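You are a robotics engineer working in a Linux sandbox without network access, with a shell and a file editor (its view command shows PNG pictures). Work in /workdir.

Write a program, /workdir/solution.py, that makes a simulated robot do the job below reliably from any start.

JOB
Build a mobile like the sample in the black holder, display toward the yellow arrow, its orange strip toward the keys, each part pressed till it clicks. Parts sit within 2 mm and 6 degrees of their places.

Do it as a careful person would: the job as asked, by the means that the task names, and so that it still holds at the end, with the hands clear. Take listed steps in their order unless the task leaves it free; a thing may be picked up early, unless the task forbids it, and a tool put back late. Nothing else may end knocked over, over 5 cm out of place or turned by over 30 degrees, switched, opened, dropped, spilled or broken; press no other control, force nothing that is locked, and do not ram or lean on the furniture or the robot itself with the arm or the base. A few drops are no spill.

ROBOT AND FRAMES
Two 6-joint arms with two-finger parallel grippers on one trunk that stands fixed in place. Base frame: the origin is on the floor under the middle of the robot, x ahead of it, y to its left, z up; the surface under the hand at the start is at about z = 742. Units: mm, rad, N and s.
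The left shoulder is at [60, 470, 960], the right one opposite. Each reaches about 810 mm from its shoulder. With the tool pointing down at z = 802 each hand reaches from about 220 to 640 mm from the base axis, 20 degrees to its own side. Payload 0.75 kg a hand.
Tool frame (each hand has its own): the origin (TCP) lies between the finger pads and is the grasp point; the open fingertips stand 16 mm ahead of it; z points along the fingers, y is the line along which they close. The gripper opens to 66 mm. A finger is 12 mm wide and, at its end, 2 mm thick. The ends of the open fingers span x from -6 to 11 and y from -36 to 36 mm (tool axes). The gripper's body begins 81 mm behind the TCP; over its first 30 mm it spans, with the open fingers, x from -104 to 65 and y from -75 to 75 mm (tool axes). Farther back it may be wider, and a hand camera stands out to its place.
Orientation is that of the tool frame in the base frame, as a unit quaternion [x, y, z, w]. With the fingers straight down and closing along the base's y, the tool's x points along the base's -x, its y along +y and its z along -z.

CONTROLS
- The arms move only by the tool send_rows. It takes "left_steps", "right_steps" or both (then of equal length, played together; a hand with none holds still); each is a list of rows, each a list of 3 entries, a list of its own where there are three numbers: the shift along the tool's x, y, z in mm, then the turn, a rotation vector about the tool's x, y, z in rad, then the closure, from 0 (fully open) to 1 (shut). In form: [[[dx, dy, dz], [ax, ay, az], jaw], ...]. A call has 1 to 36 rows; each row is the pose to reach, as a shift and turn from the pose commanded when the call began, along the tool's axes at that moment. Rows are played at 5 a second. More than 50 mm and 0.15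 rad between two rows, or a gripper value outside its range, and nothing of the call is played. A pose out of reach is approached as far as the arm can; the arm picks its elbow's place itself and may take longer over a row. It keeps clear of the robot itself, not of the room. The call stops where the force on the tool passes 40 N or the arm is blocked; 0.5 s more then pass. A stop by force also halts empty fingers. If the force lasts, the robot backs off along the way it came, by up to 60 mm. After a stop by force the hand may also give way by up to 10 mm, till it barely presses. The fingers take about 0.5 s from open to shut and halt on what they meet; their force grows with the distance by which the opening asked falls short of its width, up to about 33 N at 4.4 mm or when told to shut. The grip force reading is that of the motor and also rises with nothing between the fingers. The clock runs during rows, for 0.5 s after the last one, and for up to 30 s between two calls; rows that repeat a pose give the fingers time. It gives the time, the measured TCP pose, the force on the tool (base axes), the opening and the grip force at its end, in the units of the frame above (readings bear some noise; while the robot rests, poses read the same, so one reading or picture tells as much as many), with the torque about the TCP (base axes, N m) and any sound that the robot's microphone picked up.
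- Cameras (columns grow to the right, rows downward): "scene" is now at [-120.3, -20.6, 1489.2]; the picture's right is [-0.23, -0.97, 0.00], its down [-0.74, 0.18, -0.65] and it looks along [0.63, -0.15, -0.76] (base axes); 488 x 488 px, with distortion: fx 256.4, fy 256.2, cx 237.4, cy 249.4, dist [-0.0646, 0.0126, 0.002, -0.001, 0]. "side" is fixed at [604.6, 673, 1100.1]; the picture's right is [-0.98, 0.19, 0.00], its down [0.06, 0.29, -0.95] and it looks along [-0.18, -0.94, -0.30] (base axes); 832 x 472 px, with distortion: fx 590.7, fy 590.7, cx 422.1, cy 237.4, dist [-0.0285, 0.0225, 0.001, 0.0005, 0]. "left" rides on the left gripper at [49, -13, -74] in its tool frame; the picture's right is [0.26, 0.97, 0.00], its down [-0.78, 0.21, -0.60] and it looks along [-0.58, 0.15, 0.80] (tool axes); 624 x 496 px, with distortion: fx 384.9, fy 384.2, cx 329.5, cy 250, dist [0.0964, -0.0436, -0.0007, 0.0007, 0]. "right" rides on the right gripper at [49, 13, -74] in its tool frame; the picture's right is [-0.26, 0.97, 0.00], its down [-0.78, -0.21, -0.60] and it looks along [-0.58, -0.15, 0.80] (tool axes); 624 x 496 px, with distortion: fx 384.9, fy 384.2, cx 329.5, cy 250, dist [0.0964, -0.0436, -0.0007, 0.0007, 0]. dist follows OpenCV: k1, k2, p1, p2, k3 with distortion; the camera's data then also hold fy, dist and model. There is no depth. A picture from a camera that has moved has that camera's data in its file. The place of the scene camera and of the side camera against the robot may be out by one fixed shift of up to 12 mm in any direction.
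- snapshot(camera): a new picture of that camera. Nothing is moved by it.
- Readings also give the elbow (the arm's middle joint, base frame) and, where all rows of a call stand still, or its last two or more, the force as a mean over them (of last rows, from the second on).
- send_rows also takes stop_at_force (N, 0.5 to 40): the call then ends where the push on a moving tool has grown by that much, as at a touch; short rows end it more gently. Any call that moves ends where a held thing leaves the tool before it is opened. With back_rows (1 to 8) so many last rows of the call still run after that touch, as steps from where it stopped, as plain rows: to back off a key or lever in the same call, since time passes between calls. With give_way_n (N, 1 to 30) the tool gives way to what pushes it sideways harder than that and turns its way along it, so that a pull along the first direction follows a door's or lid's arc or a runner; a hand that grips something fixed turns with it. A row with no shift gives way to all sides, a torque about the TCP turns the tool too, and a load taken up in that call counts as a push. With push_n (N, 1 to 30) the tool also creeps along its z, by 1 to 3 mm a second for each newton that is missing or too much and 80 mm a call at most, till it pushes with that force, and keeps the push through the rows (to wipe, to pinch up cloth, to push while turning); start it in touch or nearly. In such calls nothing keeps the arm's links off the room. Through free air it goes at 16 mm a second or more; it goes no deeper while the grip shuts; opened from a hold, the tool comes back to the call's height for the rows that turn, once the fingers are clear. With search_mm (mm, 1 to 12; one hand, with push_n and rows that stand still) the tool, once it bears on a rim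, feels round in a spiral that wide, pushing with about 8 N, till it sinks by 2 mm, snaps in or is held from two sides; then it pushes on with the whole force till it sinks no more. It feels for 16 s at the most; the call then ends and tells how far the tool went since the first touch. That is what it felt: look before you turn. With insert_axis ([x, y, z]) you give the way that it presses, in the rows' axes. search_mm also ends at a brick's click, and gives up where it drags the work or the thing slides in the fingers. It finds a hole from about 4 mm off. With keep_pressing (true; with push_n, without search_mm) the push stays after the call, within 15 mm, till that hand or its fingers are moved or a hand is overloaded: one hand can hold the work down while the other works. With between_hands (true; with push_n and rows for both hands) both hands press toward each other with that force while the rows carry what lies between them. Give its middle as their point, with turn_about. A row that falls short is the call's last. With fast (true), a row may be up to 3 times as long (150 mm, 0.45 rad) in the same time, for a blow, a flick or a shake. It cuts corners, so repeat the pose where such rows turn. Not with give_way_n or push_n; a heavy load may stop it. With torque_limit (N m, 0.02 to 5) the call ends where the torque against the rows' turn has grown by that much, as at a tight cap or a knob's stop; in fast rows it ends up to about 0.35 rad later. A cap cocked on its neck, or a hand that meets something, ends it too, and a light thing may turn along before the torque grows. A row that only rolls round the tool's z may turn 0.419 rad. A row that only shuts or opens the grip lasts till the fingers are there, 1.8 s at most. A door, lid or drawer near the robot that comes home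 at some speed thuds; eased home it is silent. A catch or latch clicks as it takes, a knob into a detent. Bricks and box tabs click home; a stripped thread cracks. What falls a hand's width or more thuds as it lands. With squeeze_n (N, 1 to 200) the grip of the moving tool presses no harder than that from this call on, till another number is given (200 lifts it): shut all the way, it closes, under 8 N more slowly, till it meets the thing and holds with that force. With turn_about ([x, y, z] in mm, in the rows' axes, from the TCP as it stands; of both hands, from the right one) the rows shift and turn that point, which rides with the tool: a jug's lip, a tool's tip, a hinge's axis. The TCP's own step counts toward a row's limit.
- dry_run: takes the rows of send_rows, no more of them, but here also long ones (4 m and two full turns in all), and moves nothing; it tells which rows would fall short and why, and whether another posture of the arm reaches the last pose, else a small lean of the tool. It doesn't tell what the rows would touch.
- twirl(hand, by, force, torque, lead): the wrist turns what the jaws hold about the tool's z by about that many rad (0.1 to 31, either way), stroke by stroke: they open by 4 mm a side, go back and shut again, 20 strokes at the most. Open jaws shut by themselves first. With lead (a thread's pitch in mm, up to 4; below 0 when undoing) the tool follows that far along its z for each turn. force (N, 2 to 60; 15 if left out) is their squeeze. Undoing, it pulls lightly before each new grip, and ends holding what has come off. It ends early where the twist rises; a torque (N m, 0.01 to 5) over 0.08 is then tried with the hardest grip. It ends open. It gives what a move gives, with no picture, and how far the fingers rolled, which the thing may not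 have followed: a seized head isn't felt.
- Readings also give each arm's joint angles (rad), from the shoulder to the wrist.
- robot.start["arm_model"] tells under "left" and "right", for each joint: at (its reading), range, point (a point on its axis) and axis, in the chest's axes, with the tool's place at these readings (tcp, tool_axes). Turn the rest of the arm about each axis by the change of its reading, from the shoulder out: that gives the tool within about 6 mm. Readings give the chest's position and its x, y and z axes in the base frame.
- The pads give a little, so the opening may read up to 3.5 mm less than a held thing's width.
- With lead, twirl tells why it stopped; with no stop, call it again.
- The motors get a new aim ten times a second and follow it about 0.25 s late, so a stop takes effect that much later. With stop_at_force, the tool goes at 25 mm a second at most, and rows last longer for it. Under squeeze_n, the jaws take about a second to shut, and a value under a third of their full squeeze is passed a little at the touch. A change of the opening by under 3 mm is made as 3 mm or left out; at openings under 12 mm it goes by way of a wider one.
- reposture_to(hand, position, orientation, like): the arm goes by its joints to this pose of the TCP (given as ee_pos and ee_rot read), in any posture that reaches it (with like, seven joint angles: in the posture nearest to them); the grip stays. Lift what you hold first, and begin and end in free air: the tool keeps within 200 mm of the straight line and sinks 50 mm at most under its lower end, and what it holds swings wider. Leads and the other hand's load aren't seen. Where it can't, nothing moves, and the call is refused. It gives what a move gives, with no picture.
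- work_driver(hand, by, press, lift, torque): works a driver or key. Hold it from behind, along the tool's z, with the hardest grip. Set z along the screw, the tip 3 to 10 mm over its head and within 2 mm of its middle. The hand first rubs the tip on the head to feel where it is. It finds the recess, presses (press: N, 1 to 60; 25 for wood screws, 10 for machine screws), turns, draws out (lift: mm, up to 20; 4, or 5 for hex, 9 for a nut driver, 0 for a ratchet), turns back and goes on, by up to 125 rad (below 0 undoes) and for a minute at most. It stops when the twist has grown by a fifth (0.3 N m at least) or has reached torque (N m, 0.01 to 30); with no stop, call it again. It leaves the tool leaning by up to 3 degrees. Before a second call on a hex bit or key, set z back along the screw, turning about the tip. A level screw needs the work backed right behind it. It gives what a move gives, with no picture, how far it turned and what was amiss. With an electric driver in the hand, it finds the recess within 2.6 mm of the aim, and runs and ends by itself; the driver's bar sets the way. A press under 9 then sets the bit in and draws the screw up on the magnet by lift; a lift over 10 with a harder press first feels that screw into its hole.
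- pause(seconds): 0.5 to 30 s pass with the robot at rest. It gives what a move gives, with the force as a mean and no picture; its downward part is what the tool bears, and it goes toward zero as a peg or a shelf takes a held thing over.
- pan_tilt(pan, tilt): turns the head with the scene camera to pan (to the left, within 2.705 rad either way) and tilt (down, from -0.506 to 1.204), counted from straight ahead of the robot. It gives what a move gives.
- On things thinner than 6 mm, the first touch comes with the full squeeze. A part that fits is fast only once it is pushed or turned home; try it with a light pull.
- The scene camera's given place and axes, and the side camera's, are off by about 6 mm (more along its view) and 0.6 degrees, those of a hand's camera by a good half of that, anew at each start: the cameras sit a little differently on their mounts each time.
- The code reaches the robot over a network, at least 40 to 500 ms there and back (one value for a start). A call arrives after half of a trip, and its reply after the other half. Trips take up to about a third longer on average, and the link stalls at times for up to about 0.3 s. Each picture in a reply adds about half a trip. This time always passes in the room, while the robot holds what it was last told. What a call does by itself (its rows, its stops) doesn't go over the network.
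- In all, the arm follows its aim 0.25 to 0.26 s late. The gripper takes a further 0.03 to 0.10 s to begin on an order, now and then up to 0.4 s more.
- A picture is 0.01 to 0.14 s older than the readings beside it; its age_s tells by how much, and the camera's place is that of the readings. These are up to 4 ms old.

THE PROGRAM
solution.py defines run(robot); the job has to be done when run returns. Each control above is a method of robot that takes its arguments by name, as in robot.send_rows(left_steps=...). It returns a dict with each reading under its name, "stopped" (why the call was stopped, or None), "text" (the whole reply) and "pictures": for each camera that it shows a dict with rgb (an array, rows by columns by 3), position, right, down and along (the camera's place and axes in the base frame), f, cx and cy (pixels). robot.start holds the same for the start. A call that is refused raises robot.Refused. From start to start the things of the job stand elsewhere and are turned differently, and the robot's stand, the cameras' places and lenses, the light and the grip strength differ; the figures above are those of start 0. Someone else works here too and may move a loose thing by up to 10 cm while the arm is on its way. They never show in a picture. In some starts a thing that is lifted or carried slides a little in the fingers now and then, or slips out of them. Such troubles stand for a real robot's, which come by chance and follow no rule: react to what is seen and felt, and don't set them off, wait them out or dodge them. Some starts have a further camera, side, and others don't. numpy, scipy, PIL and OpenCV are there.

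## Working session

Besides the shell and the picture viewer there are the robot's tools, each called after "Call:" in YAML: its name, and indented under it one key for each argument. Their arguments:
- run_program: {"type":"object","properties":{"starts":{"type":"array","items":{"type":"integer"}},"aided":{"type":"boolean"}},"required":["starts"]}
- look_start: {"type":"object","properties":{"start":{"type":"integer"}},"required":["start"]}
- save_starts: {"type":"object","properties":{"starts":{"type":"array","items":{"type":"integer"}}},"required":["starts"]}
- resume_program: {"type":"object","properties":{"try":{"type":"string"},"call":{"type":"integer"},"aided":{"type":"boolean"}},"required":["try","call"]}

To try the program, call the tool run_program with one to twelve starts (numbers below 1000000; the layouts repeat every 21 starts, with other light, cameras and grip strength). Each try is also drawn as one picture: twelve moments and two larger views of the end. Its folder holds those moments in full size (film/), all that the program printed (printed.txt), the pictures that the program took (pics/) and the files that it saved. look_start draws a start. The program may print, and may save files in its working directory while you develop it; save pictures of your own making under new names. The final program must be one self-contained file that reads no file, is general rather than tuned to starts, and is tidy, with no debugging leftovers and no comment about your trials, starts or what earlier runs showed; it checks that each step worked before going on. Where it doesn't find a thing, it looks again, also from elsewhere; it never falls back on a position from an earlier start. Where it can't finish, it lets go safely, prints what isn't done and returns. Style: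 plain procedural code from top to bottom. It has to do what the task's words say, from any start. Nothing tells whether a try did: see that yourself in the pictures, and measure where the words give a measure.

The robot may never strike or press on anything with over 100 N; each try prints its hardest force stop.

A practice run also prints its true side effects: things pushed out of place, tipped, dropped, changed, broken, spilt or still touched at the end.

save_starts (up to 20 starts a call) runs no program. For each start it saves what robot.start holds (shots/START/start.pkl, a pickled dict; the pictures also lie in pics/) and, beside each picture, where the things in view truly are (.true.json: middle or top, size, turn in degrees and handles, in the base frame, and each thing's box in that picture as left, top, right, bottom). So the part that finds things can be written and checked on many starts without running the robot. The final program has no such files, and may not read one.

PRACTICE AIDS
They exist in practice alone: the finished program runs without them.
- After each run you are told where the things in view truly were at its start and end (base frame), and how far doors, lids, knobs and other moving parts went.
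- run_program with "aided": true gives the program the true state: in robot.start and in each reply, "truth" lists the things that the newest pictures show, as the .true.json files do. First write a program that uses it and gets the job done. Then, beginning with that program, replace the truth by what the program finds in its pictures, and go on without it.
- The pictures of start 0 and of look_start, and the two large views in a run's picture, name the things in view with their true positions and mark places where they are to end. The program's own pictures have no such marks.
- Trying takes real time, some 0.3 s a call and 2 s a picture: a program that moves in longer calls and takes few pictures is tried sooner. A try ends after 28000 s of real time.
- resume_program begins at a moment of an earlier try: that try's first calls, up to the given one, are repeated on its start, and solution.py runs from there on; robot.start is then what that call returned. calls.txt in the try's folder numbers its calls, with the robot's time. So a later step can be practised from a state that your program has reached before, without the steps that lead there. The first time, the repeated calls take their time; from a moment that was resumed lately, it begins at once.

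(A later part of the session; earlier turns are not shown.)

```bash
cd /workdir && cat src/g_assemble.py
```

```text
# ---------------------------------------------------------------- choosing grips

GRIP_SPOTS = {"body": [(0, y, 1.8) for y in (0, -18, 18, -34, 34)], "display": [(0, 0, 0.6)], "cap": [(0, 0, 3.2)],
              "cover": [(0, y, 0.8) for y in (13.8, -10, 34, -30)]}
PRESS_SPOT = {"display": (0, 0, 4), "cap": (0, 0, 6.6), "cover": (0, 13.8, 5)}
DETOUR = 0.5
ROLL = np.radians(80)
MOST_PRESSES, PATIENCE = 3, 40
HEADINGS = np.arange(4) * np.pi / 2
LEANS = np.radians((-48, -44, -38, -32, -26, -20, -14, -8, -3, 3, 8, 14, 20, 26, 32, 37, 41))
SKEWS = (0, -0.2, 0.2, -0.42, 0.42)
TIGHT_GRIPS = ([(np.linspace(-0.55, 0.55, 23), (0, 0, 0), 11)]
               + [(SKEWS, (x, 0, z), 7) for z in (0, 1.7) for x in (0, -4, 4)])


def lowest_corner(lean):
    return TIP - X * np.sign(lean) * 5.85


def tip_pose(point, heading, lean):
    """Tool pose with the fingertips' lowest corner at the point's height, their bearing part right over it."""
    inward = 5.85 * max(0.0, 1 - abs(lean) / 0.61)
    held = lowest_corner(lean) + X * np.sign(lean) * inward
    return tool_pose(np.add(point, Z * inward * np.sin(abs(lean))), heading, lean, held)


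def grips(part, skews=(0.0,), shift=(0, 0, 0), spare=12):
    """Ways to hold a part: the tool's pose in the part's frame, the opening, and how much less sure the hold is.

    A skewed grip turns the part square as it shuts. The shift counts along the fingertips' edge, across it and up.
    After setbacks with the part, chance has a say in the cost, so that other grips get tried.
    """
    width, length, _ = SIZES[part.kind]
    spots, chance = GRIP_SPOTS[part.kind], np.random.default_rng(part.setbacks)
    return [Record(tool=tip_pose(moved(frame(spot, Z * heading), shift), heading + skew, lean), heading=heading,
                   skew=skew, lean=lean, across=across, opening=min(OPEN, across + spare),
                   cost=2 * (lean - 0.1) ** 2 + 3 * abs(skew) + 0.012 * abs(spot[1] - spots[0][1])
                   + 0.3 * np.linalg.norm(shift) + 0.1 * (12 - spare) + chance.uniform(0, 0.5 * (part.setbacks % 8)))
            for heading, side in zip(HEADINGS, (length, width) * 2) for skew in skews
            for across in [side / np.cos(skew) + 11.7 * np.tan(abs(skew))] if across < OPEN - 3.5
            for spot in spots for lean in LEANS]


def work_cost(job, arm, tool, opening, tall, low=None):
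    """How awkward it is to work in this pose and above it; infinite where the arm or the fingers don't get there."""
    joints = joints_for(arm, tool)
    if not within_range(joints):
        return np.inf
    above, points = joints_for(arm, hovering(tool)), hand_points(tool, opening)
    headroom, room = gap(points, tall), gap(points, low) if low else np.inf
    if not within_range(above) or headroom < 2.5 or room < 1 or points[:, 2].min() < job.mat_z + 0.3:
        return np.inf
    elbow, open_room = min(joints[2], above[2]), gap(hand_points(hovering(tool), OPEN), tall)
    return (4 * max(0, 0.95 - elbow) ** 2 + 15 * max(0, 0.45 - elbow) + max(0, 0.7 - joints[4]) ** 2
            + 1 / room + (6 / headroom) ** 2 + 0.4 * max(0, 4 - open_room))


def ranked(options):
    return sorted((option for option in options if option[0] < np.inf), key=lambda option: option[0])


def required(options, complaint):
    if not options:
        raise Trouble(complaint)
    return options


def opens_freely(tool, width, boxes):
    """Whether fingers that hold something this wide have room to let go of it."""
    return gap(hand_points(tool, width + 7), boxes) > 0.4


def seat_grips(job, part):
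    """Cost, arm and grip of each way to hold the part in its seat, the best first; one that has to drop it is worse."""
    seat, tall, low = raised(seat_of(job, part), PROUD[part.kind]), furniture(job), obstacles(job, part)
    ways = []
    for grip in grips(part):
        if -0.5 < grip.lean < 0.67:
            tool = seat @ grip.tool
            cost = grip.cost + DETOUR * (not opens_freely(tool, grip.across - 1, low))
            ways += [(cost + work_cost(job, arm, tool, grip.opening, tall), arm, grip) for arm in job.arms.values()]
    return required(ranked(ways), f"no grip reaches the seat of the {part.name}")


def rolling_grips(job, part):
    """Cost, arm and grip of each way to hold a keycap with the fingers pointing far toward its y."""
    return [(grip.cost, arm, grip) for grip in grips(part) if grip.tool[1, 2] > 0.65 for arm in job.arms.values()]


def taking(job, part, ways):
    """Those of these ways to hold the part that can take it from where it lies, with that cost added, the best first.

    Fingers that would brush a neighbour as they shut are a last resort.
    """
    pose, tall, low = pose_of(part.place), furniture(job), obstacles(job, part)
    ways = ranked((cost + work_cost(job, arm, pose @ grip.tool, grip.opening, tall, low), arm, grip)
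                  for cost, arm, grip in ways)
    return ranked((cost + 3 * any(gap(hand_points(pose @ grip.tool, grip.opening - shut), low) < 0 for shut in (6, 12)),
                   arm, grip) for cost, arm, grip in ways)


def on_mat(job, points):
    """Whether these points lie well within the mat and ahead of the robot's deck."""
    x, y, _ = moved(np.linalg.inv(pose_of(job.holder.place)), points).T
    return abs(x).max() < 255 and y.min() > MAT_FRONT + 4 and points[:, 0].min() > 230


def free_spots(job, part, ends):
    """Cost and pose of free spots on the mat, first those where one of these ways to hold the part can take it."""
    tall, low, holder = furniture(job), obstacles(job, part), pose_of(job.holder.place)
    ends = {(arm.hand, grip.heading, grip.cost // 0.3): (cost, arm, grip) for cost, arm, grip in ends[::-1]}.values()
    spots = []
    for x, y, yaw in np.random.default_rng(0).uniform((-220, -150, 0), (220, 130, 2 * np.pi), (8000, 3)):
        pose = holder @ frame((x, y, 0), Z * yaw)
        points = part_points(part, pose)
        room = gap(points, low + tall)
        if room > 10 and on_mat(job, points):
            onward = min(cost + work_cost(job, arm, pose @ grip.tool, grip.opening, tall, low)
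                         for cost, arm, grip in ends)
            spots.append((min(onward, 9) + 3 / room + np.hypot(x, y) / 1000, pose))
        if len(spots) == 300:
            break
    return ranked(spots)


def pick_grips(job, part):
    """Cost, arm and grip of each way to pick the part up, the best first; in a tight spot, of less sure ways."""
    ways = []
    for choice in [(SKEWS,), *TIGHT_GRIPS]:
        more = [(grip.cost, arm, grip) for grip in grips(part, *choice) for arm in job.arms.values()]
        ways = ranked(ways + taking(job, part, more))
        if ways and ways[0][0] < 3:
            break
    return required(ways, f"no grip reaches the {part.name}")


def plan_move(job, part):
    """Arm and grip to pick the part up with, and whether they also serve at its seat."""
    tall, low = furniture(job), obstacles(job, part)
    starts, ends = pick_grips(job, part), seat_grips(job, part)
    plans = [(*way, True) for way in taking(job, part, ends)]
    if not plans or plans[0][0] > starts[0][0] + ends[0][0] + DETOUR:
        spots = free_spots(job, part, ends)[:60]
        plans += [(cost + onward + work_cost(job, arm, spot @ grip.tool, grip.opening, tall, low) + DETOUR,
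                   arm, grip, False) for cost, arm, grip in starts[:50] for onward, spot in spots]
    return ranked(plans + [(99, *starts[0][1:], False)])[0][1:]


# ---------------------------------------------------------------- handling

def hover(job, arm, tool):
    """Go above this tool pose and look."""
    go_to(job, arm, joints_for(arm, hovering(tool)))
    return observe(job, arm)


def look_closely(job, arm, part, tool):
    """Go above the part for a tool pose given in its frame. Tells whether it still lies where it was thought to."""
    expected = pose_of(part.place)
    above = hover(job, arm, expected @ tool)
    others = (look_at(job, arm, expected[:3, 3], reach, 0.5) for reach in (170, 230))
    if part.seen is not above and not any(view and part.seen is view for view in others):
        part.place, job.lost_at[part.name] = None, raised(expected, job.mat_z - expected[2, 3])
        return False
    change = step_between(expected, pose_of(part.place))
    if np.linalg.norm(change[:3]) > 8 or np.linalg.norm(change[3:]) > 0.2:
        return False
    if part.seen is not above:
        go_to(job, arm, joints_for(arm, hovering(pose_of(part.place) @ tool)))
    return True


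def unsettle(job, part):
    """A part that was touched may have shifted, so its next sighting starts afresh."""
    play = (0.7, 0.7, 0.15, 0.007) if part.seated else (100, 100, part.place.play[2], 1)
    part.place = new_place(job, pose_of(part.place), part.place.height, play)


def pick_up(job, part, arm, grip):
    """From above the part, grip it and lift it."""
    pose = pose_of(part.place)
    tool = pose @ grip.tool
    if gap(hand_points(tool, grip.opening), obstacles(job, part)) < 0.3:
        raise Trouble(f"something is in the fingers' way at the {part.name}")
    arm.jaw = 1 - grip.opening / OPEN
    move_to(job, arm, raised(tool, 9), rest=2)
    miss = lower(job, arm, tool, TIP, 1.0)
    unsettle(job, part)
    if miss[2] < -1.3 or np.hypot(*miss[:2]) > 2.5:
        raise Trouble(f"the fingers did not get down to the {part.name}")
    held = np.linalg.inv(tool_now(arm)) @ pose @ frame(turn=Z * grip.skew)
    held[1, 3] = 0.0
    set_opening(job, arm, 0)
    job.robot.note("grip", (part.name, miss, miss_of(arm, tool, TIP), arm.width, grip.opening))  # dev
    if arm.width < EMPTY:
        raise Trouble(f"the fingers missed the {part.name}")
    arm.load, part.place = Record(part=part, pose=held, sure=False), None
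    withdraw(job, arm)


def let_go(job, arm, height, height_play):
    """Open the fingers a little over the part, which then lies at this height above the mat, and rise."""
    load, opening = arm.load, min(OPEN, arm.width + 7)
    pose = tool_now(arm) @ load.pose
    set_opening(job, arm, opening)
    if arm.width < opening - 2:
        set_opening(job, arm, 0)
        raise Trouble(f"the fingers had no room to let go of the {load.part.name}")
    arm.load, load.part.place = None, new_place(job, pose, height, (100, 100, height_play, 1))
    withdraw(job, arm)


def touch_down(job, arm, tool, point, tolerance):
    """Lower a point of the tool till it bears lightly about where this pose has it."""
    lower(job, arm, raised(tool, -1), point, tolerance)
    push(job, arm, point, (4,))


def put_aside(job, arm, onward=seat_grips):
    """Lay the held part on a free spot of the mat, where the onward grips can take it."""
    for _ in range(3):
        tall, low, held = furniture(job), obstacles(job), np.linalg.inv(arm.load.pose)
        spots = ranked((cost + work_cost(job, arm, raised(spot, 4) @ held, min(OPEN, arm.width + 14), tall, low), spot)
                       for cost, spot in free_spots(job, arm.load.part, onward(job, arm.load.part)))
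        _, pose = required(spots, f"there is no free spot for the {arm.load.part.name}")[0]
        hover(job, arm, pose @ held)
        if gap(part_points(arm.load.part, pose), obstacles(job)) > 8:
            break
    tool, middle = pose @ np.linalg.inv(arm.load.pose), arm.load.pose[:3, 3]
    move_to(job, arm, raised(tool, 7))
    lower(job, arm, raised(tool, -0.5), middle, 3.0)
    let_go(job, arm, 0.0, 0.15)


def set_in(job, arm):
    """Lay the held part into its seat. Tells whether it got there; if not it is still held."""
    load, part, clicks = arm.load, arm.load.part, job.clicks
    hover(job, arm, seat_of(job, part) @ np.linalg.inv(load.pose))
    if not load.sure:
        return False
    pose = raised(seat_of(job, part), PROUD[part.kind])
    tool, middle, boxes = pose @ np.linalg.inv(load.pose), load.pose[:3, 3], obstacles(job)
    fall = next((height for height in np.arange(0, 8, 0.25) if opens_freely(raised(tool, height), arm.width, boxes)), 8)
    move_to(job, arm, raised(tool, fall + 8))
    if fall:
        miss = lower(job, arm, raised(tool, fall), middle, 0.6)
    else:
        for _ in range(3):
            touch_down(job, arm, tool, middle, 0.8)
            slide(job, arm, tool, middle, 0.3)
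            miss = miss_of(arm, tool, middle)
            if miss[2] > -2.6:
                break
    job.robot.note("set_in", (part.name, fall, miss, step_between(pose, tool_now(arm) @ load.pose)))  # dev
    if part.kind != "body":
        unsettle(job, job.parts["body"])
    if job.clicks == clicks and (np.hypot(*miss[:2]) > 1.2 or miss[2] < -2.6 or (fall and miss[2] > 0.9)):
        withdraw(job, arm)
        return False
    let_go(job, arm, pose[2, 3] - job.mat_z, 0.3)
    part.presses = 0
    return True


def move_part(job, part):
    """Take a loose part to its seat, or to a spot where it can be gripped better."""
    if part.kind != "body" and part.setbacks:
        review(job, part)
    arm, grip, direct = plan_move(job, part)
    job.robot.note("plan", (part.name, arm.hand, direct, grip.heading, grip.cost, step_of(grip.tool), pose_of(part.place)))  # dev
    if not look_closely(job, arm, part, grip.tool):
        return
    pick_up(job, part, arm, grip)
    if not direct:
        put_aside(job, arm)
    elif not any(set_in(job, arm) for _ in range(4)):
        raise Trouble(f"the {part.name} did not go into its seat")


def roll_over(job, part, pose):
    """Tip a keycap that does not show its legend onto its next face, or take it to where that can be done."""
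    part.place, job.lost_at[part.name] = new_place(job, pose, None), raised(pose, job.mat_z - pose[2, 3])
    try:
        rolls = [way for way in taking(job, part, rolling_grips(job, part)) if way[0] < 5]
        _, arm, grip = (rolls or pick_grips(job, part))[0]
        job.robot.note("plan", (part.name + " roll" * bool(rolls) + " stray", arm.hand, False, grip.heading, grip.cost, step_of(grip.tool), pose))  # dev
        go_to(job, arm, joints_for(arm, hovering(pose @ grip.tool)))
        pick_up(job, part, arm, grip)
        if rolls:
            arm.load.pose = arm.load.pose @ frame(Z * 3.2, X * ROLL) @ frame(Z * -6)
        put_aside(job, arm, rolling_grips)
        job.lost_at[part.name] = pose_of(part.place)
    except Trouble:
        job.blanks.append(pose)
        raise
    finally:
        part.place = None


def seek_part(job, part):
    """Look for a part that has no place. A keycap may have fallen onto the holder, or onto its side or face."""
    about = job.lost_at.get(part.name, pose_of(job.holder.place))
    for search in (search_near, search_holder, search_mat) if part.kind == "cap" else (search_mat,):
        stray = search(job, part, about)
        if part.place:
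            return
        if stray is not None:
            roll_over(job, part, stray)
            return
    part.effort += PATIENCE
    raise Trouble(f"the {part.name} is nowhere to be seen")


def in_seat(job, part):
    """Whether the part lies near enough to its seat to be eased in and pressed."""
    if not part.place:
        return False
    offset = step_between(seat_of(job, part), pose_of(part.place))
    return np.hypot(*offset[:2]) < 4 and abs(offset[2]) < 4 and abs(offset[5]) < 0.25


def press(job, part):
    """Press a part that lies in its seat till it clicks, with the corner of the shut fingertips."""
    seat, tall = seat_of(job, part), furniture(job)
    options = ranked((work_cost(job, arm, seat @ tool, OPEN, tall) + 2 * (lean - 0.1) ** 2
                      + 0.5 * abs(joints_for(arm, seat @ tool) - arm.joints).max(), arm, tool, lowest_corner(lean))
                     for arm in job.arms.values() for heading in HEADINGS for lean in LEANS if 0.1 < abs(lean) < 0.67
                     for tool in [tool_pose(PRESS_SPOT[part.kind], heading, lean, lowest_corner(lean))])
    _, arm, tool, corner = required(options, f"no hand can press the {part.name}")[0]
    if not look_closely(job, arm, part, tool) or not in_seat(job, part):
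        return
    pose, seat, clicks = pose_of(part.place), seat_of(job, part), job.clicks
    job.robot.note("lies", (part.name, part.presses, step_between(seat, pose)))  # dev
    part.presses += 1
    arm.jaw = 1.0
    move_to(job, arm, raised(pose @ tool, 7), rest=3)
    touch_down(job, arm, pose @ tool, corner, 0.6)
    job.robot.note("touch", (part.name, miss_of(arm, pose @ tool, corner)))  # dev
    if np.hypot(*step_between(seat, pose)[:2]) > 0.6:
        slide(job, arm, seat @ np.linalg.inv(pose) @ tool_now(arm), corner, 0.35)
    else:
        slide(job, arm, seat @ tool, corner, 1.0)
    for forces in ((10, 16), (20, 24), (28, 32)):
        push(job, arm, corner, forces)
        job.robot.note("push", (part.name, forces, miss_of(arm, seat @ tool, corner), job.clicks - clicks))  # dev
        if job.clicks > clicks:
            break
    unsettle(job, part)
    unsettle(job, job.parts["body"])
    withdraw(job, arm)


def check_body(job, body):
    """The body has no catch: it is home when it lies flat between the holder's brackets."""
    _, arm, grip = min(seat_grips(job, body), key=lambda way: distance(tool_now(way[1]), seat_of(job, body)))
    if look_closely(job, arm, body, grip.tool):
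        offset = step_between(seat_of(job, body), pose_of(body.place))
        job.robot.note("lies", (body.name, 0, offset))  # dev
        body.seated = np.hypot(*offset[:2]) < 1.5 and abs(offset[2]) < 1 and abs(offset[5]) < 0.025
        body.presses = MOST_PRESSES


# ---------------------------------------------------------------- the job

# In this order all keycaps but the last two have two opposite sides free for the fingers.
STAGES = (["body"], ["display"], "call end 4 6 * # 1 3 7 9 5 0 2 8".split(), ["cover"])


def recover(job):
    """Get each hand empty and clear of the work, as it may not be after a step that went wrong."""
    for arm in job.arms.values():
        points = hand_points(tool_now(arm), arm.width)
        if min(points[:, 2].min() - job.mat_z, gap(points, obstacles(job) + [deck_box()])) < 12:
            if not arm.load and arm.width > EMPTY:
                set_opening(job, arm, arm.width + 4)
            withdraw(job, arm)
        if arm.load:
            put_aside(job, arm)


def next_step(job, part):
    if not part.place:
        seek_part(job, part)
    elif not in_seat(job, part) or part.presses >= MOST_PRESSES:
        move_part(job, part)
    elif part.kind == "body":
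        check_body(job, part)
    else:
        press(job, part)


def attempt(job, part, step):
    """Take a step with the part, from empty hands. Tells whether something clicked."""
    clicks = job.clicks
    job.robot.tag = part.name  # dev
    try:
        recover(job)
        step(job, part)
    except Trouble as trouble:
        print(f"{part.name}: {trouble}")
        part.setbacks, part.effort = part.setbacks + 1, part.effort + 3
    return job.clicks > clicks


def caught_parts(job):
    return [part for part in job.parts.values() if part.seated and part.kind != "body"]


def mend(job):
    """A pop that no click has made up for means that a part has come loose: press those near it again."""
    suspects = [part for part in caught_parts(job) if part.kind != "display" or not job.parts["cover"].seated]
    for part in sorted(suspects, key=lambda part: distance(pose_of(part.place), job.popped_at))[:6]:
        if job.clicks - job.pops < len(caught_parts(job)):
            part.seated = False
            attempt(job, part, press)
            part.seated = in_seat(job, part)
    job.pops = job.clicks - len(caught_parts(job))


def next_part(job):
    """The part to work on: the first of the first stage that isn't complete. One that gives trouble has to wait."""
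    for stage in STAGES:
        parts = [job.parts[name] for name in stage if not job.parts[name].seated]
        if parts:
            return min(parts, key=lambda part: part.effort // PATIENCE)
    return None


def run(robot):
    job = Record(robot=robot, arms={hand: new_arm(robot.start, hand) for hand in SHOULDER}, places=[], sightings=[],
                 mat_z=MAT_Z, holder=new_part("holder"), parts={name: new_part(name) for name in SEATS}, rest=None,
                 overview=None, lost_at={}, blanks=[], clicks=0, pops=0, popped_at=np.eye(4))
    job = robot.resumed(job)  # dev
    try:
        for arm in job.arms.values():
            anchor(job, arm)
        if not job.holder.place:  # dev-block
            find_holder(job)
            for arm in job.arms.values():
                calibrate_arm(job, arm)
            find_parts(job)
        while part := next_part(job):
            if part.effort > 3 * PATIENCE:
                raise Trouble(f"the {part.name} could not be fitted")
            part.effort or robot.checkpoint(job, part.name)  # dev
            part.effort += 1
            if attempt(job, part, next_step) and in_seat(job, part):
                part.seated = True
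            if part.seated:
                mend(job)
                attempt(job, part, review)
    except Trouble as trouble:
        missing = ", ".join(part.name for part in job.parts.values() if not part.seated)
        print(f"Stopped: {trouble}. Not fitted: {missing}")
    try:
        recover(job)
        for arm in job.arms.values():
            park(job, arm)
    except Trouble as trouble:
        print(f"The hands are not clear: {trouble}")
```

```bash
cd /workdir && cat src/a_base.py && cat src/f_survey.py
```

```text
"""Build a mobile in its holder: body, display, keycaps and cover, each pressed till it clicks.

Poses are 4x4 matrices in mm. The arms' readings are off by fixed joint offsets, so every picture
of a part also goes into a running calibration of the arm that took it.
"""
import base64
import zlib
from types import SimpleNamespace as Record

import cv2
import numpy as np
from numpy.lib.stride_tricks import sliding_window_view
from scipy import fft
from scipy.spatial.transform import Rotation

# ---------------------------------------------------------------- geometry

X, Y, Z = np.eye(3)


def frame(shift=(0, 0, 0), turn=(0, 0, 0)):
    """Pose (or stack of poses) from a shift and a rotation vector."""
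    shift, turn = np.broadcast_arrays(np.array(shift, float), np.array(turn, float))
    pose = np.zeros(shift.shape[:-1] + (4, 4))
    pose[..., :3, :3] = Rotation.from_rotvec(turn.copy()).as_matrix()
    pose[..., :3, 3] = shift
    pose[..., 3, 3] = 1
    return pose


def step_of(pose):
    """The six numbers that frame() turns into this pose."""
    return np.concatenate([pose[..., :3, 3], Rotation.from_matrix(pose[..., :3, :3]).as_rotvec()], -1)


def step_between(start, end):
    return step_of(np.linalg.inv(start) @ end)


def raised(pose, height):
    return frame(Z * height) @ pose


def moved(pose, points):
    return np.asarray(points, float) @ pose[:3, :3].T + pose[:3, 3]


def lattice(low, high, counts):
    """Points that fill a box evenly."""
    return np.stack(np.meshgrid(*map(np.linspace, low, high, counts)), -1).reshape(-1, 3)


def yaw_of(pose):
    return np.arctan2(pose[1, 0], pose[0, 0])


def distance(one, other):
    return np.linalg.norm(one[:3, 3] - other[:3, 3])


# ---------------------------------------------------------------- the robot

SHOULDER = {"left": (60, 470, 960), "right": (60, -470, 960)}
UPPER_ARM, FOREARM, HAND = 305.85, 300.0, 199.75
JOINTS = ((Z, 0), (Y, 0), (Y, UPPER_ARM), (X, FOREARM), (Y, 0), (X, 0))
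FLANGE = frame((HAND, 0, 0), Y * np.pi / 2)
OPEN, EMPTY = 66.0, 2.5
TIP = np.array([3.3, 0, 16])
FINGER_HULLS = (
    [(-2.5, 0, 16), (9, 0, 16), (9, 1, 16), (-2.5, 1, 16), (-15, 0, -55), (-15, 25, -55), (23, 4, -40), (22, 23, -38)],
    [(29, 5, -47), (29, 27, -47), (33, 5, -56), (33, 27, -56), (25, 30, -68), (25, 5, -68), (-15, 2, -55),
     (-15, 30, -55)],
)


def forward(hand, joints):
    """Tool pose (or stack of poses) at these joint angles."""
    pose = frame(SHOULDER[hand])
    for index, (axis, length) in enumerate(JOINTS):
        pose = pose @ frame(X * length, joints[..., index, None] * axis)
    return pose @ FLANGE


def inverse(hand, pose):
    """Joint angles for a tool pose, elbow up; out of reach the elbow comes out straight."""
    wrist = pose[:3, 3] - HAND * pose[:3, 2] - SHOULDER[hand]
    bend = np.arccos(np.clip((wrist @ wrist - UPPER_ARM ** 2 - FOREARM ** 2) / (2 * UPPER_ARM * FOREARM), -1, 1))
    waist = np.arctan2(wrist[1], wrist[0])
    lift = (-np.arctan2(wrist[2], np.hypot(wrist[0], wrist[1]))
            - np.arctan2(FOREARM * np.sin(bend), UPPER_ARM + FOREARM * np.cos(bend)))
    rest = (frame(turn=Z * waist) @ frame(turn=Y * (lift + bend))).T @ pose @ np.linalg.inv(FLANGE)
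    return np.array([waist, lift, bend, np.arctan2(rest[1, 0], -rest[2, 0]),
                     np.arccos(np.clip(rest[0, 0], -1, 1)), np.arctan2(rest[0, 1], rest[0, 2])])


def read_pose(reading, hand):
    return frame(reading[hand + "_ee_pos"], Rotation.from_quat(reading[hand + "_ee_rot"]).as_rotvec())


def camera_pose(picture):
    axes = np.array([picture["right"], picture["down"], picture["along"]], float).T
    return frame(picture["position"], Rotation.from_matrix(axes).as_rotvec())


def new_arm(start, hand):
    """State of one arm. Its errors: six joint offsets, then the camera's shift and turn on its mount."""
    pose = read_pose(start, hand)
    return Record(hand=hand, errors=np.zeros(12), mount=np.linalg.inv(pose) @ camera_pose(start["pictures"][hand]),
                  command=pose, calls=0, joints=inverse(hand, pose), posture=list(start[hand + "_joint angles"]),
                  width=start[hand + "_width"], jaw=0.0, load=None)


def true_mount(arm):
    return arm.mount @ frame(arm.errors[6:9], arm.errors[9:])


def true_tool(arm, joints):
    return forward(arm.hand, joints + arm.errors[:6])


def true_camera(view):
    return true_tool(view.arm, view.joints) @ true_mount(view.arm)


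# ---------------------------------------------------------------- finding the parts

LOOSE_PLAY = (10, 10, 20, 0.1, 0.1, 0.1)
CLOSE_PLAY = (2, 2, 1, 0.01, 0.01, 0.03)
CLEAR_RAY = np.array([0, -0.27, 0.963])


def new_part(name):
    """A part's state: where it lies (None if unknown or held), and the last picture that showed it there."""
    return Record(name=name, kind="cap" if name in KEY_PLACES else name, place=None, seen=None, seated=False,
                  presses=0, setbacks=0, effort=0)


def model_for(job, view, part):
    """A large part's edges and the view as it serves for them. What sits on the body hides most of its own."""
    if part.kind == "body" and job.parts["display"].seated:
        return np.vstack([EDGES["body"][EDGES["body"][:, 1] > 55], SEATED_SCREEN]), without_glare(view)
    return EDGES[part.kind], without_glare(view) if part.kind == "display" else view


def look(job, arm):
    reply = job.robot.snapshot(camera=arm.hand)
    listen(job, reply)
    return new_view(arm, reply["pictures"][arm.hand])


def sightings_of(job, arm):
    return [one for one in job.sightings if one.arm is arm and one.place]


def sight_fingers(job, view):
    """Tie the camera to the open fingertips."""
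    arm = view.arm
    fit = fit_edges(view, finger_edges(arm), np.linalg.inv(true_mount(arm)), (4, 4, 4, 0.01, 0.01, 0.01),
                    (7, 3, 1, 1), masked=False)
    if fit.share > 0.8:
        job.sightings.append(new_sighting(view, fit, "fingers", None))
        calibrate(job)


def sight_load(job, view):
    """Measure how the held part sits in the fingers, and take it out of the picture."""
    arm, load = view.arm, view.arm.load
    if load.part.kind == "cap":
        tool = true_tool(arm, view.joints)
        match = seek_cap(view, tool @ load.pose, load.part.name)
        pose, load.sure = np.linalg.inv(tool) @ match.pose, convinces(view, match, 0.75)
        job.robot.note("load", (load.part.name, match.score, step_between(load.pose, pose)))  # dev
    else:
        edges, plain = model_for(job, view, load.part)
        fit = fit_edges(plain, edges, np.linalg.inv(true_mount(arm)) @ load.pose,
                        (2, 2, 2, 0.05, 0.05, 0.05), (4, 3, 2, 1, 1))
        pose, load.sure = fit and true_mount(arm) @ fit.pose, fit and fit.share > LEAST_SHARE[load.part.kind] - 0.1
        job.robot.note("load", (load.part.name, fit and fit.share, fit and step_between(load.pose, pose)))  # dev
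    if load.sure:
        load.pose = pose
    mask_out(view, part_points(load.part, load.pose, -0.2, 1.2))


def on_bench(job, point):
    """Whether a point lies where loose parts can be."""
    if not job.holder.place:
        return True
    x, y, _ = moved(np.linalg.inv(pose_of(job.holder.place)), point)
    return abs(x) < MAT_SIDE + 110 and MAT_FRONT - 20 < y < BACK_WALL and point[0] > 150


def floor_at(job, pose):
    """The height above the mat of what lies under this pose: the mat itself or the bare table beside it."""
    beside = job.holder.place and abs(step_between(pose_of(job.holder.place), pose)[0]) > MAT_SIDE
    return -MAT_THICKNESS if beside else 0.0


def blocked(job, view, point):
    """Whether furniture lies between the camera and the point."""
    return gap(np.linspace(point, true_camera(view)[:3, 3], 30), furniture(job, with_walls=False)) < 3


def cap_in_sight(view, part, pose):
    pose = np.linalg.inv(true_camera(view)) @ pose
    return np.linalg.norm(pose[:3, 3]) < 350 and in_sight(view, part_points(part, pose, 1)).all()


def cap_evidence(view, pose, seat, match):
    """A matched cap as equations for the pose, in the camera's frame, of the thing that has it at this seat."""
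    points = np.array([(x, y, CAP_SIZE[2]) for x in (-4, 4) for y in (-3, 3)] * 2)
    normals = np.repeat(np.eye(2), 4, axis=0)
    pixels, slopes = pixel_slopes(view, pose, points + seat, normals)
    target = project(view, moved(np.linalg.inv(true_camera(view)) @ match.pose, points))
    return np.c_[slopes, ((target - pixels) * normals).sum(1)]


def joint_fit(pose, evidence):
    return Record(pose=pose, evidence=np.linalg.qr(np.vstack(evidence), mode="r")[:6])


def find_phone(job, view):
    """A fit of the body in the holder, by its own marks and those of the parts seated on it, or None."""
    body, camera = pose_of(job.parts["body"].place), true_camera(view)
    plain = in_sight(without_glare(view), moved(np.linalg.inv(camera) @ body, SEATED_SCREEN[:, :3]))
    edges = np.vstack([EDGES["body"], SEATED_SCREEN[plain & job.parts["display"].seated]])
    points = moved(body, edges[:, :3])
    rays = (camera[:3, 3] - points) / (camera[2, 3] - points[:, 2:])
    boxes = obstacles(job, job.holder)
    edges = edges[np.all([gaps(points + rise * rays, boxes) > 0.7 for rise in (1, 3, 5, 7, 9)], axis=0)]
    pose, evidence = np.linalg.inv(camera) @ body, []
    fit = fit_edges(view, edges, pose, CLOSE_PLAY, (2, 1, 1)) if len(edges) else None
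    job.robot.note("phone", fit and (fit.share, fit.used.sum()))  # dev
    if fit and fit.share > 0.8:
        pose, evidence = fit.pose, [fit.evidence]
    for key, seat in KEY_PLACES.items():
        guess = camera @ pose @ frame(seat)
        if job.parts[key].seated and cap_in_sight(view, job.parts[key], guess):
            match = fit_cap(view, guess, key)
            job.robot.note("seated", (key, match.score, step_between(guess, match.pose)))  # dev
            if match.score > 0.88:
                evidence.append(cap_evidence(view, pose, seat, match))
                job.parts[key].seen = view
    return joint_fit(pose, evidence) if evidence else None


def may_be_keypad(job, pose):
    """The body's empty keypad and orange strip can pass for a display that is turned round."""
    body = job.parts["body"]
    if not body.place:
        return True
    offset = step_between(pose_of(body.place), pose)
    return np.hypot(*offset[:2]) < 20 and abs(offset[5]) > 2.7


def may_lie_at(job, view, part, pose):
    """Whether a large part can lie and be seen in this pose. Only one that was lost can be tilted."""
    level = pose[2, 2] > (0.85 if part.name in job.lost_at else 0.97)
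    return (level and on_bench(job, pose[:3, 3]) and not blocked(job, view, pose[:3, 3])
            and not (part.kind == "display" and may_be_keypad(job, pose)))


def search_part(job, view, part, centre, size):
    """Search a square of the mat for one of the large parts."""
    camera, (edges, view) = true_camera(view), model_for(job, view, part)
    heights = (-10, 0, 10, 22) if part.name in job.lost_at else (0,)
    if len(sightings_of(job, view.arm)) < 3:
        heights = (-20, 0, 20)
    guesses = [search_edges(view, edges, centre + Z * height, size) for height in heights]
    fits = [fit_edges(view, edges, np.linalg.inv(camera) @ guess, LOOSE_PLAY, (8, 4, 2, 1, 1)) for guess in guesses]
    least = LEAST_SHARE[part.kind]
    fits = [fit for fit in fits if fit and fit.share > least and fit.seen > least * (0.65 if part.place else 0.88)]
    fits = [fit for fit in fits if may_lie_at(job, view, part, camera @ fit.pose)]
    return max(fits, key=lambda fit: fit.seen, default=None)


def find_large(job, view, part):
    """A fit of the holder or of the loose body, display or cover in this picture, or None."""
    camera, (edges, plain) = true_camera(view), model_for(job, view, part)
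    if not part.place:
        ray = camera[:3, :3] @ CLEAR_RAY
        level = job.mat_z + REST_HEIGHT * (part.kind == "display")
        return search_part(job, view, part, camera[:3, 3] + ray * (level - camera[2, 3]) / ray[2], 500)
    guess = np.linalg.inv(camera) @ pose_of(part.place)
    if in_sight(plain, moved(guess, edges[:, :3])).mean() < 0.45:
        return None
    fit = fit_edges(plain, edges, guess, CLOSE_PLAY, (3, 2, 1, 1))
    job.robot.note("large", (part.name, fit and fit.share))  # dev
    if fit and fit.share > LEAST_SHARE[part.kind]:
        return fit
    return search_part(job, view, part, part.place.numbers[:3], 260)


def mat_spots(job, view, but=()):
    """Poses on the mat where the picture shows something like a keycap, apart from all known parts but these."""
    known = [part_points(part, pose_of(part.place)) for part in job.parts.values()
             if part.place and part.name not in but]
    taken = furniture(job)
    if job.holder.place:
        known += [moved(pose_of(job.holder.place), lattice((-450, MAT_FRONT - 60, 0), (450, MAT_FRONT, 0), (2, 2, 1)))]
        taken += part_boxes(job.holder)
    return [raised(spot, floor_at(job, spot)) for spot in cap_spots(view, job.mat_z, known) for point in [spot[:3, 3]]
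            if distance(spot, true_camera(view)) < 350 and on_bench(job, point) and not blocked(job, view, point)
            and gap(point + 4 * Z, taken) > 0]


def holder_spots(job, view):
    """Poses on the holder and the phone where something has come to lie since the overview, if this is its like."""
    before, spots = job.overview, []
    if before and before.arm is view.arm and abs(before.joints - view.joints).max() < 0.03:
        body = pose_of(job.parts["body"].place)
        floors = obstacles(job) + [box(body, (-25, -59, 0), (25, 7, 9.2))]
        for patch in changes(before, view, body @ frame(Z * 12), (105, 185)):
            ray = along_rays(view, patch[:3, 3], job.mat_z + np.arange(45, 3.2, -0.25)[:, None])
            middle = ray[np.argmax(np.r_[gaps(ray[:-1], floors) < 3.3, True])]
            spots.append(frame(middle - 3.3 * Z, Z * yaw_of(patch)))
    return spots


def find_caps(job, view, caps):
    """Fits of those of these keycaps that can be read in this picture, by key."""
    camera, matches = true_camera(view), {}
    for part in caps:
        if part.place and cap_in_sight(view, part, pose_of(part.place)):
            match = seek_cap(view, pose_of(part.place), part.name)
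            job.robot.note("known", (part.name, match.score, step_between(pose_of(part.place), match.pose), distance(camera, match.pose)))  # dev
            if convinces(view, match, 0.85):
                matches[part.name] = match
    open_keys = [part.name for part in caps if part.name not in matches]
    seats = [seat_of(job, part) for part in caps if part.name in open_keys and part.name in job.lost_at
             and job.parts["body"].seated and cap_in_sight(view, part, seat_of(job, part))]
    for spot in mat_spots(job, view, open_keys) + holder_spots(job, view) + seats if open_keys else []:
        match = read_cap(view, spot[:3, 3])
        if match.key in open_keys and convinces(view, match, 0.89):
            matches[match.key] = match
    poses = {key: np.linalg.inv(camera) @ match.pose for key, match in matches.items()}
    return {key: joint_fit(pose, [cap_evidence(view, pose, 0, matches[key])]) for key, pose in poses.items()}


def place_seen(job, view, fit, part):
    """A new place for a part that this fit shows: on the mat, on the display's rest, or wherever it has fallen."""
    pose = true_camera(view) @ fit.pose
    height = pose[2, 3] - job.mat_z
    if part.name in job.lost_at and (height > 2.5 or pose[2, 2] < 0.999):
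        return new_place(job, pose, None)
    on_rest = part.kind == "display" and (not job.rest or height > REST_HEIGHT / 2)
    return new_place(job, pose, REST_HEIGHT if on_rest else floor_at(job, pose))


def observe(job, arm):
    """Take a picture and enter what it shows into the map; a part that lies elsewhere now gets a new place."""
    view, body = look(job, arm), job.parts["body"]
    if arm.load:
        sight_load(job, view)
    elif arm.width > OPEN - 1 and sum(one.arm is arm and not one.place for one in job.sightings) < 2:
        sight_fingers(job, view)
    loose = [part for part in job.parts.values() if not part.seated and (part.place or not arm.load)]
    found = [(part, find_large(job, view, part)) for part in loose if part.kind != "cap"]
    if body.seated:
        found += [(body, find_phone(job, view))]
    elif not body.place or body.place.height == 0:
        found += [(job.holder, find_large(job, view, job.holder))]
    if len(sightings_of(job, arm)) >= 2:
        caps = find_caps(job, view, [part for part in loose if part.kind == "cap"])
        found += [(job.parts[key], fit) for key, fit in caps.items()]
    entries = [(part, fit, new_sighting(view, fit, part.kind, part.place or place_seen(job, view, fit, part)))
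               for part, fit in found if fit]
    job.sightings += [sighting for _, _, sighting in entries]
    calibrate(job, 5 if len(sightings_of(job, arm)) < 25 else 2)
    strays = [entry for entry in entries if entry[2].misfit > 9 and not entry[0].seated]
    for part, fit, sighting in strays:
        sighting.place = place_seen(job, view, fit, part)
    if strays:
        calibrate(job)
    for part, _, sighting in entries:
        if sighting.misfit > 9:
            job.sightings = [one for one in job.sightings if one is not sighting]
        else:
            part.place, part.seen = sighting.place, view
            job.rest = part.place if part.place.height == REST_HEIGHT else job.rest
    job.robot.note("observe", ([(part.name, round(sighting.misfit, 1)) for part, _, sighting in entries], [e[0].name for e in strays], arm.errors, job.mat_z, {p.name: p.place.numbers for p in job.parts.values() if p.place}))  # dev
    return view


def view_joints(job, arm, point, reach, novelty=0.0):
    """Joint readings for a steep look at the point from reach mm, or None.

    With novelty, wrist postures that the calibration has not seen yet are preferred.
    """
    known = np.array([one.joints for one in sightings_of(job, arm)] + [np.full(6, 9.0)])
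    boxes, choices = furniture(job), []
    for heading in np.radians(np.arange(0, 360, 15)):
        for lean in np.radians((-10, 5, 18, 32)):
            tool = tool_pose(point, heading, lean, moved(true_mount(arm), CLEAR_RAY * reach))
            joints = joints_for(arm, tool)
            points = hand_points(tool, OPEN)
            room = min(gap(points, boxes), points[:, 2].min() - job.mat_z)
            if within_range(joints) and joints[2] > 0.45 and room > 40:
                fresh = np.linalg.norm((known - joints) * (1, 1, 1, 2, 2, 0.7), axis=1).min()
                cost = 3 * (lean - 0.3) ** 2 + 0.1 * abs(joints - arm.joints).max() - novelty * min(fresh, 1.5)
                choices.append((cost, joints))
    return min(choices, key=lambda choice: choice[0])[1] if choices else None


def look_at(job, arm, point, reach, novelty=0.0):
    joints = view_joints(job, arm, point, reach, novelty)
    if joints is None:
        return None
    go_to(job, arm, joints)
    return observe(job, arm)


def nearest_arm(job, point):
    return min(job.arms.values(), key=lambda arm: np.linalg.norm(np.subtract(SHOULDER[arm.hand], point)))


def working_arm(job):
    return min(job.arms.values(), key=lambda arm: abs(tool_now(arm)[1, 3]))


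def find_holder(job):
    for x, y in ((450, 0), (450, -70), (430, 70), (520, 0), (370, 0), (450, -150), (430, 150)):
        for arm in job.arms.values():
            look_at(job, arm, (x, y, job.mat_z), 340, 0.5)
            if job.holder.place:
                return
    raise Trouble("the holder was not found")


def calibrate_arm(job, arm):
    """Look at the holder and its surroundings in varied postures."""
    for reach in (320, 300, 260, 230, 200, 280, 250, 300):
        look_at(job, arm, job.holder.place.numbers[:3], reach, 1.0)
        if len({one.joints.tobytes() for one in sightings_of(job, arm)}) >= 5:
            return
    raise Trouble(f"the {arm.hand} camera did not see enough to calibrate its arm")


def survey(job, about):
    """Look over the mat, nearest to the given point first and three times at most, and yield each view."""
    grid = moved(pose_of(job.holder.place),
                 [(x, y, 0) for x in np.arange(-460, 461, 40) for y in np.arange(-180, 301, 40)])
    grid = grid[(grid[:, 0] > 200) & (gaps(grid, furniture(job)) > 10)]
    looks = np.zeros(len(grid))
    while looks.min() < 3:
        crossing = np.array([nearest_arm(job, point) is not working_arm(job) for point in grid])
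        index = np.argmin(np.linalg.norm(grid - about, axis=1) + 150 * crossing + 1000 * looks)
        outward = (grid[index] - about) / max(np.linalg.norm(grid[index] - about), 100) * 50
        view = look_at(job, nearest_arm(job, grid[index]), grid[index] + outward, 290, 0.5)
        covered = np.arange(len(grid)) == index
        if view:
            camera = true_camera(view)
            covered |= np.all([in_sight(view, moved(np.linalg.inv(camera), grid + offset))
                               for offset in (25 * X, -25 * X, 25 * Y, -25 * Y)]
                              + [np.linalg.norm(grid - camera[:3, 3], axis=1) < 335], axis=0)
            yield view
        looks += covered


def find_parts(job):
    for _ in survey(job, job.holder.place.numbers[:3]):
        if all(part.place for part in job.parts.values()):
            return


def worth_trying(job, spots):
    """The spots without those at which the fingers have failed time and again to get hold of anything."""
    return [spot for spot in spots if sum(distance(spot, blank) < 8 for blank in job.blanks) < 3]


def see_phone(job, part):
    """A view from above that shows the phone lying in the holder, as work on this part should have left it."""
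    body = job.parts["body"]
    for reach, novelty in ((270, 0), (220, 1), (250, 1)):
        view = look_at(job, working_arm(job), body.place.numbers[:3], reach, novelty)
        if view and body.seen is view:
            return view
    body.seated, body.presses, job.overview = False, 0, None
    raise Trouble(f"the body has left its place during work on the {part.name}")


def review(job, part):
    """Check the phone, and keep the view without the loose parts as an overview to compare later ones with."""
    job.overview = see_phone(job, part)
    into_tool = np.linalg.inv(true_tool(job.overview.arm, job.overview.joints))
    for loose in job.parts.values():
        if loose.place and not loose.seated:
            points = part_points(loose, pose_of(loose.place))[:, None] + lattice((-3, -3, 0), (3, 3, 0), (2, 2, 1))
            mask_out(job.overview, moved(into_tool, points.reshape(-1, 3)))


def search_near(job, part, about, radius=45):
    """Look closely at a pose on the mat. Gives the pose, turned like that one, of a keycap there that can't be read."""
    view = look_at(job, nearest_arm(job, about[:3, 3]), about[:3, 3], 180)
    spots = [spot for spot in mat_spots(job, view) if distance(spot, about) < radius] if view and not part.place else []
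    spots = [spot @ frame(turn=Z * turn) for spot in worth_trying(job, spots) for turn in (0, np.pi)]
    return min(spots, key=lambda spot: distance(spot, about) - spot[:3, 0] @ about[:3, 0], default=None)


def search_holder(job, part, _):
    """Repeat the overview of the holder. Gives the pose of what has come to lie there."""
    if not job.overview:
        return None
    go_to(job, job.overview.arm, job.overview.joints)
    view = observe(job, job.overview.arm)
    if job.parts["body"].seen is not view:
        see_phone(job, part)
    return next(iter(worth_trying(job, holder_spots(job, view))), None)


def search_mat(job, part, about):
    """Look over the mat till the part is found, or a keycap that can't be read. Gives the pose of that one."""
    for view in survey(job, about[:3, 3]):
        for spot in mat_spots(job, view) if part.kind == "cap" else []:
            stray = None if part.place else search_near(job, part, spot, 12)
            if stray is not None:
                return stray
        if part.place:
            break
    return None
```

```bash
cd /workdir && cat t83.py; cat t85.py; cat dbg.py; cat build.py; ls runs | tail -30
```

```text
# plans for parts near furniture
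from rp import *
import glob
seen=set()
for run in sorted(glob.glob('runs/02[78]_*')):
    run=run[5:]; L=int(run.split('start')[1])%21
    if L in seen: continue
    seen.add(L); job=ck(run+'/ck_call.pkl') if __import__('os').path.exists(f'runs/{run}/ck_call.pkl') else None
    if not job: continue
    for p in job.parts.values():
        if p.place and not p.seated and gap(p.place.numbers[:3]+50*Z,furniture(job))<48:
            p.effort=0; a,g,d=plan_move(job,p); tool=pose_of(p.place)@g.tool
            print(L,p.name,p.place.numbers[:2].round(),a.hand,d,'lean %.2f skew %.2f cost %.2f'%(g.lean,g.skew,g.cost+work_cost(job,a,tool,g.opening,furniture(job),obstacles(job,p))),'work %.1f hover %.1f'%(gap(hand_points(tool,g.opening),furniture(job)),gap(hand_points(hovering(tool),66),furniture(job))),flush=True)
from ana import *
import glob
st=notes('031_start417')[0][2]
for h in ('left','right'):
    m=st['arm_model'][h]; print(h,st[h+'_joint angles'],inverse(h,read_pose(st,h)).round(3).tolist())
    js=m['joints'] if 'joints' in m else m
    print([ (j['at'],j['range']) for j in js] if isinstance(js,list) else m)
i=0
for n,k,r,tag in notes('031_start417')[1:]:
    if isinstance(r,dict) and 'text' in r:
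        i+=1
        if i in(519,524): print(r['right_joint angles'],[l for l in r['text'].split('\n') if 'reach' in l])
mx=[]; reach=[]
for run in sorted(glob.glob('runs/03[01]_*')+glob.glob('runs/02[78]_*')):
    run=run[5:]; i=0; m=(-9,0)
    for n,k,r,tag in notes(run)[1:]:
        if isinstance(r,dict) and 'text' in r: i+=1; rep=r
        elif n=='state':
            m=max(m,(round(r[2][1],3),round(r[3][1],3),i))
            if 'out of reach' in rep['text'] and run!='031_start417': reach.append((run,i,tag,r[3].round(2).tolist(),r[2].round(2).tolist()))
    mx.append((m[0],m[1],run[9:]))
print([(float(a),float(b),c) for a,b,c in sorted(mx)[::-1][:14]]); print(len(reach)); [print(x) for x in reach[:12]]
import build; open('/workdir/sol.py','w').write(build.source())
from sol import *
import sol, pickle, time, sys
from plot import grid, panel
np.set_printoptions(precision=2,suppress=True,linewidth=170)
def draw(im,view,edges,pose,col=(255,0,255),k=1):
    for u in project(view,moved(pose,edges[:,:3])): cv2.circle(im,tuple(np.round((u+.5)*k-.5).astype(int).tolist()),0 if k==1 else 1,col,-1)
def base(view):
    im=(np.clip(view.rgb/255,0,1)**0.75*255).astype(np.uint8)
    c,_=cv2.findContours(view.free,cv2.RETR_LIST,cv2.CHAIN_APPROX_SIMPLE); cv2.drawContours(im,c,-1,(255,128,0))
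    return im
def load(run):
    L=pickle.load(open(f'/workdir/runs/{run}/log.pkl','rb')); st=L[0][2]
    job=Record(arms={h:new_arm(st,h) for h in ('left','right')},places=[],sightings=[],mat_z=MAT_Z)
    P=[]; last=st; T={}
    for n,k,r,tag in L:
        if not isinstance(r,dict): continue
        for t in r.get('truth',[]): T[t['name']]=t
        if 'left_width' in r: last=r
        if n=='snapshot' and k['camera'] in job.arms: P.append((k['camera'],r['pictures'][k['camera']],last,tag,r.get('truth')))
    return L,job,P,T
def mk(job,p):
    arm=job.arms[p[0]]; arm.width=p[2][p[0]+'_width']; return new_view(arm,p[1])
NAMES={'body':'keypad phone body','display':'small display','cover':'red front cover'}
KEYS=dict(zip('call end one two three four five six seven eight nine star zero hash'.split(),'call end 1 2 3 4 5 6 7 8 9 * 0 #'.split()))
RUNS=['010_start%d'%s for s in (0,1,3,5,8,13,15,16,18,20)]
def views(run,job):
    L=pickle.load(open(f'/workdir/runs/{run}/log.pkl','rb')); last=L[0][2]; out=[]
    for n,k,r,tag in L:
        if not isinstance(r,dict): continue
        if 'left_width' in r: last=r
        if n=='snapshot' and k['camera'] in job.arms:
            arm=job.arms[k['camera']]; arm.width=last.get(k['camera']+'_width',66); v=new_view(arm,r['pictures'][k['camera']]); v.tag=tag; v.width=arm.width; out.append(v)
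    return out
def ck(path): 
    job=pickle.load(open('/workdir/runs/'+path,'rb')); job.robot=Record(note=lambda *a:None); return job
DEG=np.array([1,1,1,57.3,57.3,57.3])
def drawfit(v,edges,fit,k=2):
    im=cv2.resize(base(v),None,fx=k,fy=k); e=edges[fit.used]
    draw(im,v,e[fit.agree],fit.pose,(0,255,0),k); draw(im,v,e[~fit.agree],fit.pose,(255,0,0),k); return im[...,::-1].copy()
import glob,re,sys,shutil,os
def source(): return ''.join(open(f).read() for f in sorted(glob.glob('/workdir/src/*.py'))).rstrip()+'\n'
def final():
    out=[]; indent=None
    for line in source().split('\n'):
        depth=len(line)-len(line.lstrip())
        if indent is not None and depth<=indent: indent=None
        if line.endswith('# dev-block'): indent=depth; continue
        if line.endswith('# dev'): continue
        out.append(line[4:] if indent is not None else line)
    return '\n'.join(out)
def dev(ck=None):
    open('/workdir/sol.py','w').write(source())
    open('/workdir/solution.py','w').write(f'''import sys
sys.path.insert(0,'/workdir')
import sol, harness
def run(robot):
    spy=harness.Spy(robot,{ck!r},{float(os.environ.get('INJECT',0))})
    kinds={os.environ.get('SCEN','').split()!r}
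    if kinds:
        import scen; scen.install(spy,kinds[int(spy.rng.integers(len(kinds)))])
    try: sol.run(spy)
    finally: spy.save()
''')
if __name__=='__main__':
    if sys.argv[1:]==['final']: open('/workdir/solution.py','w').write(final())
    else: dev(*sys.argv[1:])
029_start206
029_start207
029_start208
029_start209
029_start210
029_start211
030_start300
030_start301
030_start302
030_start303
030_start304
030_start305
030_start306
030_start307
030_start308
030_start309
030_start310
030_start311
031_start401
031_start402
031_start403
031_start404
031_start405
031_start406
031_start407
031_start408
031_start409
031_start416
031_start417
031_start437
```

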